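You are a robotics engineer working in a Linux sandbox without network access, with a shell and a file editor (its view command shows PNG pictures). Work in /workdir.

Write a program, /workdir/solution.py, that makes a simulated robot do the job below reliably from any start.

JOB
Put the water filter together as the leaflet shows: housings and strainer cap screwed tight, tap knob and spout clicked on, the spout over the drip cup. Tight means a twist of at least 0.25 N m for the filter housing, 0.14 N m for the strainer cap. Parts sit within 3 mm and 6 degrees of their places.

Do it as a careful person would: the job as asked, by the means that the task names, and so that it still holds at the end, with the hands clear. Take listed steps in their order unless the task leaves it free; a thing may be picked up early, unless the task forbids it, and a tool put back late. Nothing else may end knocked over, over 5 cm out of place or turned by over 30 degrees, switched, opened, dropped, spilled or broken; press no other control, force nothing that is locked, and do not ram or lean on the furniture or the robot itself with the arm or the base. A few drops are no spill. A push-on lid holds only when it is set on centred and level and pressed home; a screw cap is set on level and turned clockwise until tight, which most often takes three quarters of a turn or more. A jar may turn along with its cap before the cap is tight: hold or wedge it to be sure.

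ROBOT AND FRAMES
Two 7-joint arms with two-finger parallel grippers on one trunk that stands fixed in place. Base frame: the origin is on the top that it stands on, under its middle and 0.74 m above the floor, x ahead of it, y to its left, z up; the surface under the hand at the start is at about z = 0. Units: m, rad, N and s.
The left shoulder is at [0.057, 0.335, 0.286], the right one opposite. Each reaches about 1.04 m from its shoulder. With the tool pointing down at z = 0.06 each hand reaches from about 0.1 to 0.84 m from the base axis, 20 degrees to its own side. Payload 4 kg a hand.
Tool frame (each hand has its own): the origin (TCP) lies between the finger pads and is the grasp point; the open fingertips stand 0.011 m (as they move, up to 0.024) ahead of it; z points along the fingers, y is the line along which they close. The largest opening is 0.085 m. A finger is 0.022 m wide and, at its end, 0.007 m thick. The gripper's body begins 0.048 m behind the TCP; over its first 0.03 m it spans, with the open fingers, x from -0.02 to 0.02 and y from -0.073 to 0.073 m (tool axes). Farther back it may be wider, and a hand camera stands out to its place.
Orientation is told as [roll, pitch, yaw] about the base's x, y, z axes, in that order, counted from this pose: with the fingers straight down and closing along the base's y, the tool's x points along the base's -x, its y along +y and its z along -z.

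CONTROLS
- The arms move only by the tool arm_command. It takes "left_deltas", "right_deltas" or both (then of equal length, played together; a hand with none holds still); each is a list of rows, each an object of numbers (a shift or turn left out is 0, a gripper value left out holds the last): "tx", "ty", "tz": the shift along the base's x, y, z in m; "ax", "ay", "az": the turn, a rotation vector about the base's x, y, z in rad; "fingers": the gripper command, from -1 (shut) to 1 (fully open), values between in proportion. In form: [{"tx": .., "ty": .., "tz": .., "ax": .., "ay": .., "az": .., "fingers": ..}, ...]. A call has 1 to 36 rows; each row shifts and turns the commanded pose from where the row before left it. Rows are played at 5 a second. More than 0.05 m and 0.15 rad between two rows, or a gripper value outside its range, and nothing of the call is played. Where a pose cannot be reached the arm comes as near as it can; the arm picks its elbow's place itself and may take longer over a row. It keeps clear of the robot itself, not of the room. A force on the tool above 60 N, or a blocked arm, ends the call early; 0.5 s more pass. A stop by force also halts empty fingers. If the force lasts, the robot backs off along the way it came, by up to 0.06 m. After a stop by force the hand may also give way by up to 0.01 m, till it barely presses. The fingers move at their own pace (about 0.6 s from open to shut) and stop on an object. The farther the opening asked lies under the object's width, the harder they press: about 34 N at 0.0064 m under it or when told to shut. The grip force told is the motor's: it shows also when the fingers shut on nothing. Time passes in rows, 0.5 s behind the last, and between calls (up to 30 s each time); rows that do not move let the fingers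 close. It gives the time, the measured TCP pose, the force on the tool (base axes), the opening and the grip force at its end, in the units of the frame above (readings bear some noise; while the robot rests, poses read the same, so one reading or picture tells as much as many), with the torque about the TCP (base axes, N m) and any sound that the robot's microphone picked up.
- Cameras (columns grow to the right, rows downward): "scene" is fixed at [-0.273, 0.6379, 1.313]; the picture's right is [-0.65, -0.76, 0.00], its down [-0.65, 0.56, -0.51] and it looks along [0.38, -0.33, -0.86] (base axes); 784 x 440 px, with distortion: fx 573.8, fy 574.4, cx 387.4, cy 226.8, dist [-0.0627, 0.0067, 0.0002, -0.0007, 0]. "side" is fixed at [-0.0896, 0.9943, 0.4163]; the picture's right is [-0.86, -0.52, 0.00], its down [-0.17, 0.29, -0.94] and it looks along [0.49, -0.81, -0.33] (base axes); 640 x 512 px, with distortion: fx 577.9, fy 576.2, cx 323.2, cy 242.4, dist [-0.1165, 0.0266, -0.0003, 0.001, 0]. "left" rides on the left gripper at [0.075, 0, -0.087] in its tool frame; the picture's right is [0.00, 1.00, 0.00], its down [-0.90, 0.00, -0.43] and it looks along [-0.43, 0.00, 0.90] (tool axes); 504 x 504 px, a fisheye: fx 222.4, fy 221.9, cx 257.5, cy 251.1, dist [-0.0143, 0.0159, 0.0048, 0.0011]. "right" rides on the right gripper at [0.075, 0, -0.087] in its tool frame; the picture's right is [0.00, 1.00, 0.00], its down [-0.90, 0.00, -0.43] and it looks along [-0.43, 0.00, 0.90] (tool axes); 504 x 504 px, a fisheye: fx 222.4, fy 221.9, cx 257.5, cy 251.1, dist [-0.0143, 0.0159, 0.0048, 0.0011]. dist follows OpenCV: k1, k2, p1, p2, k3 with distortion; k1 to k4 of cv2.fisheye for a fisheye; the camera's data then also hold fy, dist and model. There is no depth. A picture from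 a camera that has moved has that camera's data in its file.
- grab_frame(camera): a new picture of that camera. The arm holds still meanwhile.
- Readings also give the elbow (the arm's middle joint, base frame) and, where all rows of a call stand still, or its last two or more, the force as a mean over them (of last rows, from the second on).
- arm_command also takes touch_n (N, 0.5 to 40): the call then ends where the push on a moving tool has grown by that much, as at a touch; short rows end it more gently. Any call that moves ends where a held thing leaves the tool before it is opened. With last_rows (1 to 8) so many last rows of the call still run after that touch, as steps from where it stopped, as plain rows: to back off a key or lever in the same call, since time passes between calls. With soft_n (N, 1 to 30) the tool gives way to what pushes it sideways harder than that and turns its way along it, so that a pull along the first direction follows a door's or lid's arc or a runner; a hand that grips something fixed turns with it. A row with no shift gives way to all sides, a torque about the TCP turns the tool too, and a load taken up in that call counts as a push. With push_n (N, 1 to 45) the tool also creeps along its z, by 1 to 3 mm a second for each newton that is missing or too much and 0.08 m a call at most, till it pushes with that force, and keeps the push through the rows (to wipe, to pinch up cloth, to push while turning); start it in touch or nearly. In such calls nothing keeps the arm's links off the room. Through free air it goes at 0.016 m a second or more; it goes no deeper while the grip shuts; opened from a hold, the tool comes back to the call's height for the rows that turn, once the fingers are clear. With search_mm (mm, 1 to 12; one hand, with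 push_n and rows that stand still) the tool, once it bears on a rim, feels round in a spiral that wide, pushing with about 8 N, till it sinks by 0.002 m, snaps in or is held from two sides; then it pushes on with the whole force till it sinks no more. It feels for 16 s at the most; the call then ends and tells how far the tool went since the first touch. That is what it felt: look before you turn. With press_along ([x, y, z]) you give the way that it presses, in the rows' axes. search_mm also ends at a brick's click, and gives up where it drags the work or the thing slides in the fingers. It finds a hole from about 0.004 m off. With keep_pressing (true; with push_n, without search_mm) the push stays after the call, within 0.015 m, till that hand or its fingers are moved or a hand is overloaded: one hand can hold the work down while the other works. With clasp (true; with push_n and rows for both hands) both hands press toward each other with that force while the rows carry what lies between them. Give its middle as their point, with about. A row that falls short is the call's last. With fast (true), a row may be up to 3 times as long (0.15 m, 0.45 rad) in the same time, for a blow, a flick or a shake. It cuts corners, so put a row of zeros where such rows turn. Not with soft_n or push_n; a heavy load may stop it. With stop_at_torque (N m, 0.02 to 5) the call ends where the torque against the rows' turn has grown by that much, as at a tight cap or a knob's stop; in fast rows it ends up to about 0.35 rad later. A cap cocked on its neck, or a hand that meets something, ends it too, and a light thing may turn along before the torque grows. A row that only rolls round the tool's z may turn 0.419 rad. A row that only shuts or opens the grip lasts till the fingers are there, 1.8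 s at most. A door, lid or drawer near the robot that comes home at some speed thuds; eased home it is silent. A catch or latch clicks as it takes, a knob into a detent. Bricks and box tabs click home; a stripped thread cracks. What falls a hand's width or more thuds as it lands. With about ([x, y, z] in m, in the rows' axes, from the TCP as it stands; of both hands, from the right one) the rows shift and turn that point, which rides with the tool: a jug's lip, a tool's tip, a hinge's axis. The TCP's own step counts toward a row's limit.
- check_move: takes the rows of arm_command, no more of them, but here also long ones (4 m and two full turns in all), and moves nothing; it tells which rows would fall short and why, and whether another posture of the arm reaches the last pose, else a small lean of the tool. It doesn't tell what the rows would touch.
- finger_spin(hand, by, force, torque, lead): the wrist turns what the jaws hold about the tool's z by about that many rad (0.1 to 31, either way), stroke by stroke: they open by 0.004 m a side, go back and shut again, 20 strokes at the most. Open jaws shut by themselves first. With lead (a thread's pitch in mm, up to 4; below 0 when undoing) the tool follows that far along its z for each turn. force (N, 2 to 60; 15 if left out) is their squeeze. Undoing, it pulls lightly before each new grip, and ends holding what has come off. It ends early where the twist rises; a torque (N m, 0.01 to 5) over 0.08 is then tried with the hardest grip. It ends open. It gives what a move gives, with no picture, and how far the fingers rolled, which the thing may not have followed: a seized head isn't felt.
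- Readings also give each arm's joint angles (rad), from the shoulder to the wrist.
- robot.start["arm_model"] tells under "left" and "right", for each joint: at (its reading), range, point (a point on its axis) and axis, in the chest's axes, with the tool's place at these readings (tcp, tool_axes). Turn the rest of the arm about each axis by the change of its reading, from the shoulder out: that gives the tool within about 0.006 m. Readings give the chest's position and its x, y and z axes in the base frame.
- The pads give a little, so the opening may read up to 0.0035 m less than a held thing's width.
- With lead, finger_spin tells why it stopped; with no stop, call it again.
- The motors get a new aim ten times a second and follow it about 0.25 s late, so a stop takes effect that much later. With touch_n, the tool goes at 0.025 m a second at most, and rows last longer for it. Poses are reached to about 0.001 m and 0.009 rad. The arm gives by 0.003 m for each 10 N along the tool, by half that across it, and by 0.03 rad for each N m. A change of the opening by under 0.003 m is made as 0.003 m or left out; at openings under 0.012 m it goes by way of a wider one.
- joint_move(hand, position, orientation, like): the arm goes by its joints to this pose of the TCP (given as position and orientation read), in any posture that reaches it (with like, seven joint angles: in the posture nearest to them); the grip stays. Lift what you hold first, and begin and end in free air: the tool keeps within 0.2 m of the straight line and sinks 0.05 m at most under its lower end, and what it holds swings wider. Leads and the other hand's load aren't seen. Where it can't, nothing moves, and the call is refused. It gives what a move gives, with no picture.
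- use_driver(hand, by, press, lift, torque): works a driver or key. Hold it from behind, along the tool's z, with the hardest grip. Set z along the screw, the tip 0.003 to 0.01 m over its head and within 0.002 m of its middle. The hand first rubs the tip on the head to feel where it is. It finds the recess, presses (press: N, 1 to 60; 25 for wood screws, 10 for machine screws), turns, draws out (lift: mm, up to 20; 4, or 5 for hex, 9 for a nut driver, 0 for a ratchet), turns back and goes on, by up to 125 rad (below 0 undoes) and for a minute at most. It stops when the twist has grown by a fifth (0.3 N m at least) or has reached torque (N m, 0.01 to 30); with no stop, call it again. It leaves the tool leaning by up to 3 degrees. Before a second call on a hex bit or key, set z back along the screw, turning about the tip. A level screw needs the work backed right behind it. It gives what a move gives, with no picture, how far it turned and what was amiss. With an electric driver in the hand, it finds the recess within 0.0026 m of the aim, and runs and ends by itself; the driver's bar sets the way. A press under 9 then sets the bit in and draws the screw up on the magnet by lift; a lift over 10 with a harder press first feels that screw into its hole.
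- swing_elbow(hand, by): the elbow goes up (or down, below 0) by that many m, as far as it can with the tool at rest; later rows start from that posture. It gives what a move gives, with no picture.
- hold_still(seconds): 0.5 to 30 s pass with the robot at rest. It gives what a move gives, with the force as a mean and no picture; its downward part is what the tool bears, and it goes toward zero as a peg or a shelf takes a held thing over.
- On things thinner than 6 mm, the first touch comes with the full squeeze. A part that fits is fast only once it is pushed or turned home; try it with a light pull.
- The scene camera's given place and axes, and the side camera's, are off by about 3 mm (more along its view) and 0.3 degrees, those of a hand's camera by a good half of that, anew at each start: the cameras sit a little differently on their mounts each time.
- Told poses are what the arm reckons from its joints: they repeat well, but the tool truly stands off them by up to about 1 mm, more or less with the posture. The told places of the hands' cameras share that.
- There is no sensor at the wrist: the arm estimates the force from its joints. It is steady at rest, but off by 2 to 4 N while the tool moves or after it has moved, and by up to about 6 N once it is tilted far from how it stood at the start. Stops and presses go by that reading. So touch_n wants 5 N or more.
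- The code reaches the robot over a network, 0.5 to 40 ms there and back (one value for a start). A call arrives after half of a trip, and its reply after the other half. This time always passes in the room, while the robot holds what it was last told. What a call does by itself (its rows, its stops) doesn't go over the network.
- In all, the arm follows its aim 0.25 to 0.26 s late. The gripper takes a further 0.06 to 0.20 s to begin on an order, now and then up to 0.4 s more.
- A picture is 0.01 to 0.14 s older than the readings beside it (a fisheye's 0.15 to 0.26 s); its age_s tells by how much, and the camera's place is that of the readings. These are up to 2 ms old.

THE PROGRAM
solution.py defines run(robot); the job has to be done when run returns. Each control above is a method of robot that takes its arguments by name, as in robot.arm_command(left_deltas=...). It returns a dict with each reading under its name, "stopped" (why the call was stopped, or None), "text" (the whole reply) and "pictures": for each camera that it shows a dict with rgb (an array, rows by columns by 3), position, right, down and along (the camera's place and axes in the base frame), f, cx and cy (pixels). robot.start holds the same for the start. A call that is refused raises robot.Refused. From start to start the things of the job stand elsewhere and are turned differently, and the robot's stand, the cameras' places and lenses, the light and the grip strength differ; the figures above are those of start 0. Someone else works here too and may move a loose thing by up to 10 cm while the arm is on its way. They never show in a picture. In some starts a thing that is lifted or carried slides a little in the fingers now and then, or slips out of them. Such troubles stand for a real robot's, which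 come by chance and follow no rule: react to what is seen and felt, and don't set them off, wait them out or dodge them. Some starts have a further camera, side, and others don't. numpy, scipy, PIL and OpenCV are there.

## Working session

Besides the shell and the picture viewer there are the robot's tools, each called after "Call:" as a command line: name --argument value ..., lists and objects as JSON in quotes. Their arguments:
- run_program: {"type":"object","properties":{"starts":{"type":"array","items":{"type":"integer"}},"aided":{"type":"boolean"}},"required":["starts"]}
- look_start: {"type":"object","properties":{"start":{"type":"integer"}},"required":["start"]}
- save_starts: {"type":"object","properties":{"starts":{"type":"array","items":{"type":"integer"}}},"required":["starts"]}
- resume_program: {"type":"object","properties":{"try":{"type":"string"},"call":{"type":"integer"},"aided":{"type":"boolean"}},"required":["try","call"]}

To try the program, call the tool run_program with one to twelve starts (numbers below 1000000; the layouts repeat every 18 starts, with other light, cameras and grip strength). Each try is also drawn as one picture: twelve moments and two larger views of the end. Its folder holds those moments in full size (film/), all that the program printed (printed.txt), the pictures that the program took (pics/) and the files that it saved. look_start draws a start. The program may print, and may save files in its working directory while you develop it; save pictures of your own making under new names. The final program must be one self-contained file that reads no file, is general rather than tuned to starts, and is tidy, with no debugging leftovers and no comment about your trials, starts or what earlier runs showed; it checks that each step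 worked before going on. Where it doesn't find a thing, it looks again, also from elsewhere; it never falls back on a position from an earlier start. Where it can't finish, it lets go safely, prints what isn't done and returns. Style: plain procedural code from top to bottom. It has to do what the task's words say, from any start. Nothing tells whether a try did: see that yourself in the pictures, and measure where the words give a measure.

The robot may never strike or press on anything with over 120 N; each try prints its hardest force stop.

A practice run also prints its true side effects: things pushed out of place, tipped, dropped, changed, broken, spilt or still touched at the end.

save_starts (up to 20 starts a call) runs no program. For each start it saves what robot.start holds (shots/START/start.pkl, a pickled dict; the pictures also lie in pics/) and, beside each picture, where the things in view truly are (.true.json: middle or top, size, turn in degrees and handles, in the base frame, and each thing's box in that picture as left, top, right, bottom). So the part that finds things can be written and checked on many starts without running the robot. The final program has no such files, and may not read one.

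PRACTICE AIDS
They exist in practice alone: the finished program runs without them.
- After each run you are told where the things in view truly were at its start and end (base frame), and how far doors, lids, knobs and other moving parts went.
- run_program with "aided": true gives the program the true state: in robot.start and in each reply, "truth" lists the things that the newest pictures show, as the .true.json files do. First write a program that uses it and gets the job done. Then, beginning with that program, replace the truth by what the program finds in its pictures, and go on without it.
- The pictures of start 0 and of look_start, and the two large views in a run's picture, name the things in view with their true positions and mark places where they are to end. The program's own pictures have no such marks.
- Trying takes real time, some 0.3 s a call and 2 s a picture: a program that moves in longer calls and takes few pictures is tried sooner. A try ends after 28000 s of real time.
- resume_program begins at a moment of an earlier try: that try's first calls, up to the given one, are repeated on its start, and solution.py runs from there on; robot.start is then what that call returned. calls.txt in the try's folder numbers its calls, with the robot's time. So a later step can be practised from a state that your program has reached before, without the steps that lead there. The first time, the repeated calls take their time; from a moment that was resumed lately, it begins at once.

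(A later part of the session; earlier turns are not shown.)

Call:
run_program --starts '[2,3,4,5,6,7,9,10,11,12,16,17]' --aided true

```text
start 2: the program ran to its end; ended at 87 s after 41 calls; force stops 0; side effects: none; picture: runs/013_start2/film.png
truly, at the start (base frame, m): water filter base middle [0.342, -0.14, 0.029], turned -90.0 degrees; sealing ring middle [0.25, 0.26, 0.015], turned -90.0 degrees; sediment cartridge middle [0.359, 0.172, 0.052], turned 175.0 degrees; sealing ring middle [0.25, 0.172, 0.015], turned -90.0 degrees; carbon cartridge middle [0.261, -0.502, 0.052], turned 32.0 degrees; sealing ring middle [0.25, -0.415, 0.015], turned -90.0 degrees; mineral cartridge middle [0.314, 0.349, 0.048], turned 74.0 degrees; mesh strainer middle [0.326, 0.118, 0.02], turned 24.0 degrees; drip cup middle [0.159, -0.601, 0.012], turned -8.0 degrees; filter housing middle [0.533, 0.216, 0.027], turned -101.0 degrees; filter housing middle [0.199, -0.027, 0.027], turned -103.0 degrees; filter housing middle [0.174, -0.223, 0.027], turned 111.0 degrees; strainer cap middle [0.581, 0.334, 0.015], turned 52.0 degrees; spout middle [0.403, -0.53, 0.071], turned -90.0 degrees; tap knob middle [0.333, -0.411, 0.015], turned -100.0 degrees; water filter leaflet middle [0.604, -0.091, 0.133], turned -91.0 degrees
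truly, at the end (base frame, m): water filter base middle [0.342, -0.14, 0.029], turned -90.0 degrees; sealing ring middle [0.25, 0.26, 0.015], turned -90.0 degrees; sediment cartridge middle [0.359, 0.172, 0.052], turned 175.0 degrees; sealing ring middle [0.25, 0.172, 0.015], turned -90.0 degrees; carbon cartridge middle [0.261, -0.502, 0.052], turned 32.0 degrees; sealing ring middle [0.25, -0.415, 0.015], turned -90.0 degrees; mineral cartridge middle [0.314, 0.349, 0.048], turned 74.0 degrees; mesh strainer middle [0.326, 0.118, 0.02], turned 24.0 degrees; drip cup middle [0.159, -0.601, 0.012], turned -8.0 degrees; filter housing middle [0.533, 0.216, 0.027], turned -101.0 degrees; filter housing middle [0.199, -0.027, 0.027], turned -103.0 degrees; filter housing middle [0.174, -0.223, 0.027], turned 111.0 degrees; strainer cap middle [0.581, 0.334, 0.015], turned 52.0 degrees; spout middle [0.403, -0.53, 0.071], turned -90.0 degrees; tap knob middle [0.333, -0.411, 0.015], turned -100.0 degrees
2537 133

start 3: the program ran to its end; ended at 80 s after 41 calls; force stops 0; side effects: none; picture: runs/013_start3/film.png
truly, at the start (base frame, m): water filter base middle [0.343, -0.148, 0.029], turned -87.0 degrees; sealing ring middle [0.242, 0.25, 0.015], turned -88.0 degrees; sediment cartridge middle [0.343, 0.197, 0.052], turned -175.0 degrees; sealing ring middle [0.245, 0.162, 0.015], turned -88.0 degrees; carbon cartridge middle [0.202, -0.227, 0.048], turned -155.0 degrees; sealing ring middle [0.25, -0.415, 0.015], turned -90.0 degrees; mineral cartridge middle [0.174, -0.12, 0.048], turned -4.0 degrees; mesh strainer middle [0.454, 0.096, 0.02], turned -42.0 degrees; drip cup middle [0.299, -0.541, 0.016], turned -115.0 degrees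; filter housing middle [0.211, 0.367, 0.027], turned -34.0 degrees; filter housing middle [0.384, 0.37, 0.027], turned -1.0 degrees; filter housing middle [0.31, -0.665, 0.027], turned -14.0 degrees; strainer cap middle [0.406, 0.257, 0.019], turned -25.0 degrees; spout middle [0.403, -0.53, 0.071], turned -90.0 degrees; tap knob middle [0.371, -0.467, 0.015], turned 4.0 degrees; water filter leaflet middle [0.603, -0.087, 0.133], turned -89.0 degrees
truly, at the end (base frame, m): water filter base middle [0.343, -0.148, 0.029], turned -87.0 degrees; sealing ring middle [0.242, 0.25, 0.015], turned -88.0 degrees; sediment cartridge middle [0.343, 0.197, 0.052], turned -175.0 degrees; sealing ring middle [0.245, 0.162, 0.015], turned -88.0 degrees; carbon cartridge middle [0.202, -0.227, 0.048], turned -155.0 degrees; sealing ring middle [0.25, -0.415, 0.015], turned -90.0 degrees; mineral cartridge middle [0.174, -0.12, 0.048], turned -4.0 degrees; mesh strainer middle [0.454, 0.096, 0.02], turned -42.0 degrees; drip cup middle [0.299, -0.541, 0.016], turned -115.0 degrees; filter housing middle [0.211, 0.367, 0.027], turned -34.0 degrees; filter housing middle [0.384, 0.37, 0.027], turned -1.0 degrees; filter housing middle [0.31, -0.665, 0.027], turned -14.0 degrees; strainer cap middle [0.406, 0.257, 0.019], turned -25.0 degrees; spout middle [0.403, -0.53, 0.071], turned -90.0 degrees; tap knob middle [0.371, -0.467, 0.015], turned 4.0 degrees
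2541 131

start 4: the program ran to its end; ended at 81 s after 41 calls; force stops 0; side effects: none; picture: runs/013_start4/film.png
truly, at the start (base frame, m): water filter base middle [0.287, -0.172, 0.029], turned -88.0 degrees; sealing ring middle [0.193, 0.249, 0.015], turned -91.0 degrees; sediment cartridge middle [0.284, 0.172, 0.052], turned -91.0 degrees; sealing ring middle [0.191, 0.161, 0.015], turned -91.0 degrees; carbon cartridge middle [0.213, -0.635, 0.052], turned 150.0 degrees; sealing ring middle [0.175, -0.502, 0.015], turned -87.0 degrees; mineral cartridge middle [0.108, -0.032, 0.048], turned 41.0 degrees; mesh strainer middle [0.521, 0.227, 0.016], turned 33.0 degrees; drip cup middle [0.557, -0.558, 0.012], turned 136.0 degrees; filter housing middle [0.282, 0.347, 0.027], turned 170.0 degrees; filter housing middle [0.323, 0.256, 0.031], turned 153.0 degrees; filter housing middle [0.357, -0.541, 0.031], turned -171.0 degrees; strainer cap middle [0.162, -0.123, 0.015], turned 49.0 degrees; spout middle [0.334, -0.608, 0.071], turned -87.0 degrees; tap knob middle [0.263, -0.508, 0.015], turned -161.0 degrees; water filter leaflet middle [0.516, -0.204, 0.133], turned -89.0 degrees
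truly, at the end (base frame, m): water filter base middle [0.287, -0.172, 0.029], turned -88.0 degrees; sealing ring middle [0.193, 0.249, 0.015], turned -91.0 degrees; sediment cartridge middle [0.284, 0.172, 0.052], turned -91.0 degrees; sealing ring middle [0.191, 0.161, 0.015], turned -91.0 degrees; carbon cartridge middle [0.213, -0.635, 0.052], turned 150.0 degrees; sealing ring middle [0.175, -0.502, 0.015], turned -87.0 degrees; mineral cartridge middle [0.108, -0.032, 0.048], turned 41.0 degrees; mesh strainer middle [0.521, 0.227, 0.016], turned 33.0 degrees; drip cup middle [0.557, -0.558, 0.012], turned 136.0 degrees; filter housing middle [0.282, 0.347, 0.027], turned 170.0 degrees; filter housing middle [0.323, 0.256, 0.031], turned 153.0 degrees; filter housing middle [0.357, -0.541, 0.031], turned -171.0 degrees; strainer cap middle [0.162, -0.123, 0.015], turned 49.0 degrees; spout middle [0.334, -0.608, 0.071], turned -87.0 degrees; tap knob middle [0.263, -0.508, 0.015], turned -161.0 degrees
2617 113

start 5: the program ran to its end; ended at 80 s after 41 calls; force stops 0; side effects: none; picture: runs/013_start5/film.png
truly, at the start (base frame, m): water filter base middle [0.342, -0.14, 0.029], turned -90.0 degrees; sealing ring middle [0.25, 0.26, 0.015], turned -90.0 degrees; sediment cartridge middle [0.354, 0.216, 0.052], turned 34.0 degrees; sealing ring middle [0.25, 0.172, 0.015], turned -90.0 degrees; carbon cartridge middle [0.187, -0.337, 0.048], turned -14.0 degrees; sealing ring middle [0.258, -0.449, 0.015], turned -91.0 degrees; mineral cartridge middle [0.087, 0.029, 0.048], turned 20.0 degrees; mesh strainer middle [0.552, 0.222, 0.016], turned 22.0 degrees; drip cup middle [0.166, -0.228, 0.012], turned -89.0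 degrees; filter housing middle [0.156, -0.06, 0.027], turned 177.0 degrees; filter housing middle [0.406, 0.225, 0.031], turned -143.0 degrees; filter housing middle [0.438, -0.48, 0.031], turned -177.0 degrees; strainer cap middle [0.451, 0.131, 0.019], turned 32.0 degrees; spout middle [0.409, -0.567, 0.071], turned -91.0 degrees; tap knob middle [0.361, -0.505, 0.015], turned -114.0 degrees; water filter leaflet middle [0.595, -0.13, 0.133], turned -91.0 degrees
truly, at the end (base frame, m): water filter base middle [0.342, -0.14, 0.029], turned -90.0 degrees; sealing ring middle [0.25, 0.26, 0.015], turned -90.0 degrees; sediment cartridge middle [0.354, 0.216, 0.052], turned 34.0 degrees; sealing ring middle [0.25, 0.172, 0.015], turned -90.0 degrees; carbon cartridge middle [0.187, -0.337, 0.048], turned -14.0 degrees; sealing ring middle [0.258, -0.449, 0.015], turned -91.0 degrees; mineral cartridge middle [0.087, 0.029, 0.048], turned 20.0 degrees; mesh strainer middle [0.552, 0.222, 0.016], turned 22.0 degrees; drip cup middle [0.166, -0.228, 0.012], turned -89.0 degrees; filter housing middle [0.156, -0.06, 0.027], turned 177.0 degrees; filter housing middle [0.406, 0.225, 0.031], turned -143.0 degrees; filter housing middle [0.438, -0.48, 0.031], turned -177.0 degrees; strainer cap middle [0.451, 0.131, 0.019], turned 32.0 degrees; spout middle [0.409, -0.567, 0.071], turned -91.0 degrees; tap knob middle [0.361, -0.505, 0.015], turned -114.0 degrees
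2539 125

start 6: the program ran to its end; ended at 87 s after 41 calls; force stops 0; side effects: none; picture: runs/013_start6/film.png
truly, at the start (base frame, m): water filter base middle [0.295, -0.163, 0.029], turned 178.0 degrees; sealing ring middle [0.25, 0.26, 0.015], turned -90.0 degrees; sediment cartridge middle [0.319, 0.213, 0.052], turned 40.0 degrees; sealing ring middle [0.25, 0.172, 0.015], turned -90.0 degrees; carbon cartridge middle [0.267, -0.495, 0.052], turned 45.0 degrees; sealing ring middle [0.25, -0.415, 0.015], turned -90.0 degrees; mineral cartridge middle [0.43, 0.12, 0.052], turned 162.0 degrees; mesh strainer middle [0.392, -0.021, 0.016], turned -121.0 degrees; drip cup middle [0.556, -0.521, 0.012], turned 163.0 degrees; filter housing middle [0.408, 0.373, 0.027], turned 172.0 degrees; filter housing middle [0.302, 0.0, 0.027], turned 125.0 degrees; filter housing middle [0.383, -0.67, 0.027], turned 39.0 degrees; strainer cap middle [0.3, 0.376, 0.015], turned 3.0 degrees; spout middle [0.403, -0.53, 0.071], turned -90.0 degrees; tap knob middle [0.336, -0.418, 0.015], turned 12.0 degrees; water filter leaflet middle [0.592, -0.14, 0.133], turned -90.0 degrees
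truly, at the end (base frame, m): water filter base middle [0.295, -0.163, 0.029], turned 178.0 degrees; sealing ring middle [0.25, 0.26, 0.015], turned -90.0 degrees; sediment cartridge middle [0.319, 0.213, 0.052], turned 40.0 degrees; sealing ring middle [0.25, 0.172, 0.015], turned -90.0 degrees; carbon cartridge middle [0.267, -0.495, 0.052], turned 45.0 degrees; sealing ring middle [0.25, -0.415, 0.015], turned -90.0 degrees; mineral cartridge middle [0.43, 0.12, 0.052], turned 162.0 degrees; mesh strainer middle [0.392, -0.021, 0.016], turned -121.0 degrees; drip cup middle [0.556, -0.521, 0.012], turned 163.0 degrees; filter housing middle [0.408, 0.373, 0.027], turned 172.0 degrees; filter housing middle [0.302, 0.0, 0.027], turned 125.0 degrees; filter housing middle [0.383, -0.67, 0.027], turned 39.0 degrees; strainer cap middle [0.3, 0.376, 0.015], turned 3.0 degrees; spout middle [0.403, -0.53, 0.071], turned -90.0 degrees; tap knob middle [0.336, -0.418, 0.015], turned 12.0 degrees
2578 122

start 7: the program ran to its end; ended at 87 s after 41 calls; force stops 0; side effects: none; picture: runs/013_start7/film.png
truly, at the start (base frame, m): water filter base middle [0.289, -0.021, 0.029], turned 90.0 degrees; sealing ring middle [0.25, 0.36, 0.015], turned -90.0 degrees; sediment cartridge middle [0.331, 0.316, 0.052], turned -77.0 degrees; sealing ring middle [0.25, 0.272, 0.015], turned -90.0 degrees; carbon cartridge middle [0.222, -0.431, 0.052], turned 64.0 degrees; sealing ring middle [0.246, -0.308, 0.015], turned -89.0 degrees; mineral cartridge middle [0.443, 0.084, 0.048], turned 3.0 degrees; mesh strainer middle [0.472, 0.455, 0.016], turned -25.0 degrees; drip cup middle [0.319, -0.502, 0.012], turned 93.0 degrees; filter housing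 middle [0.076, 0.152, 0.027], turned 64.0 degrees; filter housing middle [0.405, 0.264, 0.031], turned 2.0 degrees; filter housing middle [0.333, -0.303, 0.031], turned -102.0 degrees; strainer cap middle [0.376, 0.479, 0.015], turned 58.0 degrees; spout middle [0.401, -0.419, 0.071], turned -89.0 degrees; tap knob middle [0.289, -0.422, 0.015], turned 147.0 degrees; water filter leaflet middle [0.604, -0.071, 0.133], turned -89.0 degrees
truly, at the end (base frame, m): water filter base middle [0.289, -0.021, 0.029], turned 90.0 degrees; sealing ring middle [0.25, 0.36, 0.015], turned -90.0 degrees; sediment cartridge middle [0.331, 0.316, 0.052], turned -77.0 degrees; sealing ring middle [0.25, 0.272, 0.015], turned -90.0 degrees; carbon cartridge middle [0.222, -0.431, 0.052], turned 64.0 degrees; sealing ring middle [0.246, -0.308, 0.015], turned -89.0 degrees; mineral cartridge middle [0.443, 0.084, 0.048], turned 3.0 degrees; mesh strainer middle [0.472, 0.455, 0.016], turned -25.0 degrees; drip cup middle [0.319, -0.502, 0.012], turned 93.0 degrees; filter housing middle [0.076, 0.152, 0.027], turned 64.0 degrees; filter housing middle [0.405, 0.264, 0.031], turned 2.0 degrees; filter housing middle [0.333, -0.303, 0.031], turned -102.0 degrees; strainer cap middle [0.376, 0.479, 0.015], turned 58.0 degrees; spout middle [0.401, -0.419, 0.071], turned -89.0 degrees; tap knob middle [0.289, -0.422, 0.015], turned 147.0 degrees
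2618 119

start 9: the program ran to its end; ended at 83 s after 41 calls; force stops 0; side effects: none; picture: runs/013_start9/film.png
truly, at the start (base frame, m): water filter base middle [0.337, -0.167, 0.029], turned 91.0 degrees; sealing ring middle [0.25, 0.26, 0.015], turned -90.0 degrees; sediment cartridge middle [0.327, 0.168, 0.052], turned 170.0 degrees; sealing ring middle [0.25, 0.172, 0.015], turned -90.0 degrees; carbon cartridge middle [0.176, -0.253, 0.048], turned -171.0 degrees; sealing ring middle [0.25, -0.415, 0.015], turned -90.0 degrees; mineral cartridge middle [0.502, 0.229, 0.048], turned 78.0 degrees; mesh strainer middle [0.342, 0.039, 0.016], turned 174.0 degrees; drip cup middle [0.236, -0.495, 0.016], turned 31.0 degrees; filter housing middle [0.373, 0.372, 0.027], turned -167.0 degrees; filter housing middle [0.146, 0.026, 0.027], turned 112.0 degrees; filter housing middle [0.52, -0.643, 0.027], turned -56.0 degrees; strainer cap middle [0.173, -0.159, 0.015], turned -117.0 degrees; spout middle [0.403, -0.53, 0.071], turned -90.0 degrees; tap knob middle [0.342, -0.47, 0.015], turned -90.0 degrees; cartridge tray middle [0.342, 0.19, 0.006], turned -90.0 degrees
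truly, at the end (base frame, m): water filter base middle [0.337, -0.167, 0.029], turned 91.0 degrees; sealing ring middle [0.25, 0.26, 0.015], turned -90.0 degrees; sediment cartridge middle [0.327, 0.168, 0.052], turned 170.0 degrees; sealing ring middle [0.25, 0.172, 0.015], turned -90.0 degrees; carbon cartridge middle [0.176, -0.253, 0.048], turned -171.0 degrees; sealing ring middle [0.25, -0.415, 0.015], turned -90.0 degrees; mineral cartridge middle [0.502, 0.229, 0.048], turned 78.0 degrees; mesh strainer middle [0.342, 0.039, 0.016], turned 174.0 degrees; drip cup middle [0.236, -0.495, 0.016], turned 31.0 degrees; filter housing middle [0.373, 0.372, 0.027], turned -167.0 degrees; filter housing middle [0.146, 0.026, 0.027], turned 112.0 degrees; filter housing middle [0.52, -0.643, 0.027], turned -56.0 degrees; strainer cap middle [0.173, -0.159, 0.015], turned -117.0 degrees; spout middle [0.403, -0.53, 0.071], turned -90.0 degrees; tap knob middle [0.342, -0.47, 0.015], turned -90.0 degrees
2573 126

start 10: the program ran to its end; ended at 82 s after 41 calls; force stops 0; side effects: none; picture: runs/013_start10/film.png
truly, at the start (base frame, m): water filter base middle [0.29, -0.172, 0.029], turned 174.0 degrees; sealing ring middle [0.25, 0.26, 0.015], turned -90.0 degrees; sediment cartridge middle [0.342, 0.185, 0.052], turned -90.0 degrees; sealing ring middle [0.25, 0.172, 0.015], turned -90.0 degrees; carbon cartridge middle [0.276, -0.372, 0.048], turned 97.0 degrees; sealing ring middle [0.199, -0.46, 0.015], turned -80.0 degrees; mineral cartridge middle [0.256, -0.002, 0.048], turned 8.0 degrees; mesh strainer middle [0.29, 0.339, 0.016], turned 178.0 degrees; drip cup middle [0.348, -0.323, 0.012], turned 170.0 degrees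; filter housing middle [0.452, 0.157, 0.031], turned -87.0 degrees; filter housing middle [0.356, 0.001, 0.027], turned 61.0 degrees; filter housing middle [0.406, -0.465, 0.031], turned 16.0 degrees; strainer cap middle [0.56, 0.302, 0.015], turned 148.0 degrees; spout middle [0.368, -0.548, 0.071], turned -80.0 degrees; tap knob middle [0.321, -0.471, 0.015], turned -123.0 degrees; water filter leaflet middle [0.589, -0.156, 0.133], turned -87.0 degrees
truly, at the end (base frame, m): water filter base middle [0.29, -0.172, 0.029], turned 174.0 degrees; sealing ring middle [0.25, 0.26, 0.015], turned -90.0 degrees; sediment cartridge middle [0.342, 0.185, 0.052], turned -90.0 degrees; sealing ring middle [0.25, 0.172, 0.015], turned -90.0 degrees; carbon cartridge middle [0.276, -0.372, 0.048], turned 97.0 degrees; sealing ring middle [0.199, -0.46, 0.015], turned -80.0 degrees; mineral cartridge middle [0.256, -0.002, 0.048], turned 8.0 degrees; mesh strainer middle [0.29, 0.339, 0.016], turned 178.0 degrees; drip cup middle [0.348, -0.323, 0.012], turned 170.0 degrees; filter housing middle [0.452, 0.157, 0.031], turned -87.0 degrees; filter housing middle [0.356, 0.001, 0.027], turned 61.0 degrees; filter housing middle [0.406, -0.465, 0.031], turned 16.0 degrees; strainer cap middle [0.56, 0.302, 0.015], turned 148.0 degrees; spout middle [0.368, -0.548, 0.071], turned -80.0 degrees; tap knob middle [0.321, -0.471, 0.015], turned -123.0 degrees
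2579 115

start 11: the program ran to its end; ended at 81 s after 41 calls; force stops 0; side effects: none; picture: runs/013_start11/film.png
truly, at the start (base frame, m): water filter base middle [0.335, -0.141, 0.029], turned -88.0 degrees; sealing ring middle [0.25, 0.26, 0.015], turned -90.0 degrees; sediment cartridge middle [0.334, 0.237, 0.052], turned 71.0 degrees; sealing ring middle [0.25, 0.172, 0.015], turned -90.0 degrees; carbon cartridge middle [0.538, -0.541, 0.048], turned -123.0 degrees; sealing ring middle [0.25, -0.415, 0.015], turned -90.0 degrees; mineral cartridge middle [0.412, 0.129, 0.052], turned -48.0 degrees; mesh strainer middle [0.442, 0.194, 0.02], turned -121.0 degrees; drip cup middle [0.11, -0.535, 0.012], turned 131.0 degrees; filter housing middle [0.59, 0.192, 0.027], turned 37.0 degrees; filter housing middle [0.423, 0.253, 0.031], turned -98.0 degrees; filter housing middle [0.159, -0.223, 0.027], turned -39.0 degrees; strainer cap middle [0.306, 0.386, 0.015], turned -47.0 degrees; spout middle [0.403, -0.53, 0.071], turned -90.0 degrees; tap knob middle [0.365, -0.473, 0.015], turned -81.0 degrees; cartridge tray middle [0.342, 0.19, 0.006], turned -90.0 degrees
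truly, at the end (base frame, m): water filter base middle [0.335, -0.141, 0.029], turned -88.0 degrees; sealing ring middle [0.25, 0.26, 0.015], turned -90.0 degrees; sediment cartridge middle [0.334, 0.237, 0.052], turned 71.0 degrees; sealing ring middle [0.25, 0.172, 0.015], turned -90.0 degrees; carbon cartridge middle [0.538, -0.541, 0.048], turned -123.0 degrees; sealing ring middle [0.25, -0.415, 0.015], turned -90.0 degrees; mineral cartridge middle [0.412, 0.129, 0.052], turned -48.0 degrees; mesh strainer middle [0.442, 0.194, 0.02], turned -121.0 degrees; drip cup middle [0.11, -0.535, 0.012], turned 131.0 degrees; filter housing middle [0.59, 0.192, 0.027], turned 37.0 degrees; filter housing middle [0.423, 0.253, 0.031], turned -98.0 degrees; filter housing middle [0.159, -0.223, 0.027], turned -39.0 degrees; strainer cap middle [0.306, 0.386, 0.015], turned -47.0 degrees; spout middle [0.403, -0.53, 0.071], turned -90.0 degrees; tap knob middle [0.365, -0.473, 0.015], turned -81.0 degrees
2573 121

start 12: the program ran to its end; ended at 81 s after 41 calls; force stops 0; side effects: none; picture: runs/013_start12/film.png
truly, at the start (base frame, m): water filter base middle [0.342, -0.14, 0.029], turned -90.0 degrees; sealing ring middle [0.25, 0.26, 0.015], turned -90.0 degrees; sediment cartridge middle [0.321, 0.172, 0.052], turned -88.0 degrees; sealing ring middle [0.25, 0.172, 0.015], turned -90.0 degrees; carbon cartridge middle [0.457, -0.299, 0.048], turned -178.0 degrees; sealing ring middle [0.214, -0.469, 0.015], turned -80.0 degrees; mineral cartridge middle [0.426, 0.112, 0.052], turned -31.0 degrees; mesh strainer middle [0.087, 0.104, 0.016], turned 129.0 degrees; drip cup middle [0.404, -0.435, 0.016], turned 22.0 degrees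; filter housing middle [0.562, 0.169, 0.027], turned 74.0 degrees; filter housing middle [0.166, -0.057, 0.027], turned 143.0 degrees; filter housing middle [0.173, -0.298, 0.027], turned 81.0 degrees; strainer cap middle [0.115, 0.045, 0.015], turned -132.0 degrees; spout middle [0.385, -0.555, 0.071], turned -80.0 degrees; tap knob middle [0.353, -0.514, 0.015], turned 115.0 degrees; water filter leaflet middle [0.592, -0.14, 0.133], turned -90.0 degrees
truly, at the end (base frame, m): water filter base middle [0.342, -0.14, 0.029], turned -90.0 degrees; sealing ring middle [0.25, 0.26, 0.015], turned -90.0 degrees; sediment cartridge middle [0.321, 0.172, 0.052], turned -88.0 degrees; sealing ring middle [0.25, 0.172, 0.015], turned -90.0 degrees; carbon cartridge middle [0.457, -0.299, 0.048], turned -178.0 degrees; sealing ring middle [0.214, -0.469, 0.015], turned -80.0 degrees; mineral cartridge middle [0.426, 0.112, 0.052], turned -31.0 degrees; mesh strainer middle [0.087, 0.104, 0.016], turned 129.0 degrees; drip cup middle [0.404, -0.435, 0.016], turned 22.0 degrees; filter housing middle [0.562, 0.169, 0.027], turned 74.0 degrees; filter housing middle [0.166, -0.057, 0.027], turned 143.0 degrees; filter housing middle [0.173, -0.298, 0.027], turned 81.0 degrees; strainer cap middle [0.115, 0.045, 0.015], turned -132.0 degrees; spout middle [0.385, -0.555, 0.071], turned -80.0 degrees; tap knob middle [0.353, -0.514, 0.015], turned 115.0 degrees
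2620 115

start 16: the program ran to its end; ended at 81 s after 41 calls; force stops 0; side effects: none; picture: runs/013_start16/film.png
truly, at the start (base frame, m): water filter base middle [0.297, -0.166, 0.029], turned -83.0 degrees; sealing ring middle [0.2, 0.21, 0.015], turned -90.0 degrees; sediment cartridge middle [0.292, 0.135, 0.052], turned -90.0 degrees; sealing ring middle [0.2, 0.122, 0.015], turned -90.0 degrees; carbon cartridge middle [0.186, -0.671, 0.048], turned 164.0 degrees; sealing ring middle [0.194, -0.43, 0.015], turned -96.0 degrees; mineral cartridge middle [0.069, 0.212, 0.048], turned 90.0 degrees; mesh strainer middle [0.172, -0.103, 0.016], turned -5.0 degrees; drip cup middle [0.357, -0.67, 0.012], turned -171.0 degrees; filter housing middle [0.42, 0.312, 0.027], turned 159.0 degrees; filter housing middle [0.379, 0.191, 0.031], turned -86.0 degrees; filter housing middle [0.501, -0.496, 0.027], turned 67.0 degrees; strainer cap middle [0.555, 0.184, 0.015], turned 100.0 degrees; spout middle [0.334, -0.56, 0.071], turned -96.0 degrees; tap knob middle [0.262, -0.49, 0.015], turned 177.0 degrees; water filter leaflet middle [0.551, -0.134, 0.133], turned -89.0 degrees
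truly, at the end (base frame, m): water filter base middle [0.297, -0.166, 0.029], turned -83.0 degrees; sealing ring middle [0.2, 0.21, 0.015], turned -90.0 degrees; sediment cartridge middle [0.292, 0.135, 0.052], turned -90.0 degrees; sealing ring middle [0.2, 0.122, 0.015], turned -90.0 degrees; carbon cartridge middle [0.186, -0.671, 0.048], turned 164.0 degrees; sealing ring middle [0.194, -0.43, 0.015], turned -96.0 degrees; mineral cartridge middle [0.069, 0.212, 0.048], turned 90.0 degrees; mesh strainer middle [0.172, -0.103, 0.016], turned -5.0 degrees; drip cup middle [0.357, -0.67, 0.012], turned -171.0 degrees; filter housing middle [0.42, 0.312, 0.027], turned 159.0 degrees; filter housing middle [0.379, 0.191, 0.031], turned -86.0 degrees; filter housing middle [0.501, -0.496, 0.027], turned 67.0 degrees; strainer cap middle [0.555, 0.184, 0.015], turned 100.0 degrees; spout middle [0.334, -0.56, 0.071], turned -96.0 degrees; tap knob middle [0.262, -0.49, 0.015], turned 177.0 degrees
2620 118

start 17: the program ran to its end; ended at 87 s after 41 calls; force stops 0; side effects: none; picture: runs/013_start17/film.png
truly, at the start (base frame, m): water filter base middle [0.254, -0.192, 0.029], turned 100.0 degrees; sealing ring middle [0.2, 0.21, 0.015], turned -90.0 degrees; sediment cartridge middle [0.305, 0.105, 0.052], turned 75.0 degrees; sealing ring middle [0.2, 0.122, 0.015], turned -90.0 degrees; carbon cartridge middle [0.05, -0.603, 0.048], turned -119.0 degrees; sealing ring middle [0.2, -0.465, 0.015], turned -90.0 degrees; mineral cartridge middle [0.068, 0.048, 0.048], turned -93.0 degrees; mesh strainer middle [0.059, -0.129, 0.016], turned 74.0 degrees; drip cup middle [0.1, -0.431, 0.012], turned -22.0 degrees; filter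 housing middle [0.489, 0.161, 0.027], turned -125.0 degrees; filter housing middle [0.374, 0.064, 0.031], turned 179.0 degrees; filter housing middle [0.547, -0.534, 0.027], turned 95.0 degrees; strainer cap middle [0.307, 0.331, 0.015], turned -50.0 degrees; spout middle [0.353, -0.58, 0.071], turned -90.0 degrees; tap knob middle [0.261, -0.551, 0.015], turned -4.0 degrees; water filter leaflet middle [0.542, -0.19, 0.133], turned -90.0 degrees
truly, at the end (base frame, m): water filter base middle [0.254, -0.192, 0.029], turned 100.0 degrees; sealing ring middle [0.2, 0.21, 0.015], turned -90.0 degrees; sediment cartridge middle [0.305, 0.105, 0.052], turned 75.0 degrees; sealing ring middle [0.2, 0.122, 0.015], turned -90.0 degrees; carbon cartridge middle [0.05, -0.603, 0.048], turned -119.0 degrees; sealing ring middle [0.2, -0.465, 0.015], turned -90.0 degrees; mineral cartridge middle [0.068, 0.048, 0.048], turned -93.0 degrees; mesh strainer middle [0.059, -0.129, 0.016], turned 74.0 degrees; drip cup middle [0.1, -0.431, 0.012], turned -22.0 degrees; filter housing middle [0.489, 0.161, 0.027], turned -125.0 degrees; filter housing middle [0.374, 0.064, 0.031], turned 179.0 degrees; filter housing middle [0.547, -0.534, 0.027], turned 95.0 degrees; strainer cap middle [0.307, 0.331, 0.015], turned -50.0 degrees; spout middle [0.353, -0.58, 0.071], turned -90.0 degrees; tap knob middle [0.261, -0.551, 0.015], turned -4.0 degrees
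2540 131
```

```bash
cd /workdir; ls; ls dev runs
```

```text
dev
pics
runs
shots
solution.py
start0
dev:
a.png
all.txt
basefit.pkl
e1.py
e2.py
e3.py
e4.py
e5.py
e6.py
e7.py
e8.py
e9.py
kin.py
leaf.png
leaf.py
lib0.py
lib1.py
m1.py
m2.py
mk.sh
s1.py
scene0.png
scene1.png
scene2.png
sheet.py
ut.py
v.py

runs:
002_start0
003_start0
004_start0
005_start12
006_start12
007_start12
008_start12
009_start12
010_start12
011_start12
012_start0
012_start1
012_start13
012_start14
012_start15
012_start8
013_start10
013_start11
013_start12
013_start16
013_start17
013_start2
013_start3
013_start4
013_start5
013_start6
013_start7
013_start9
```

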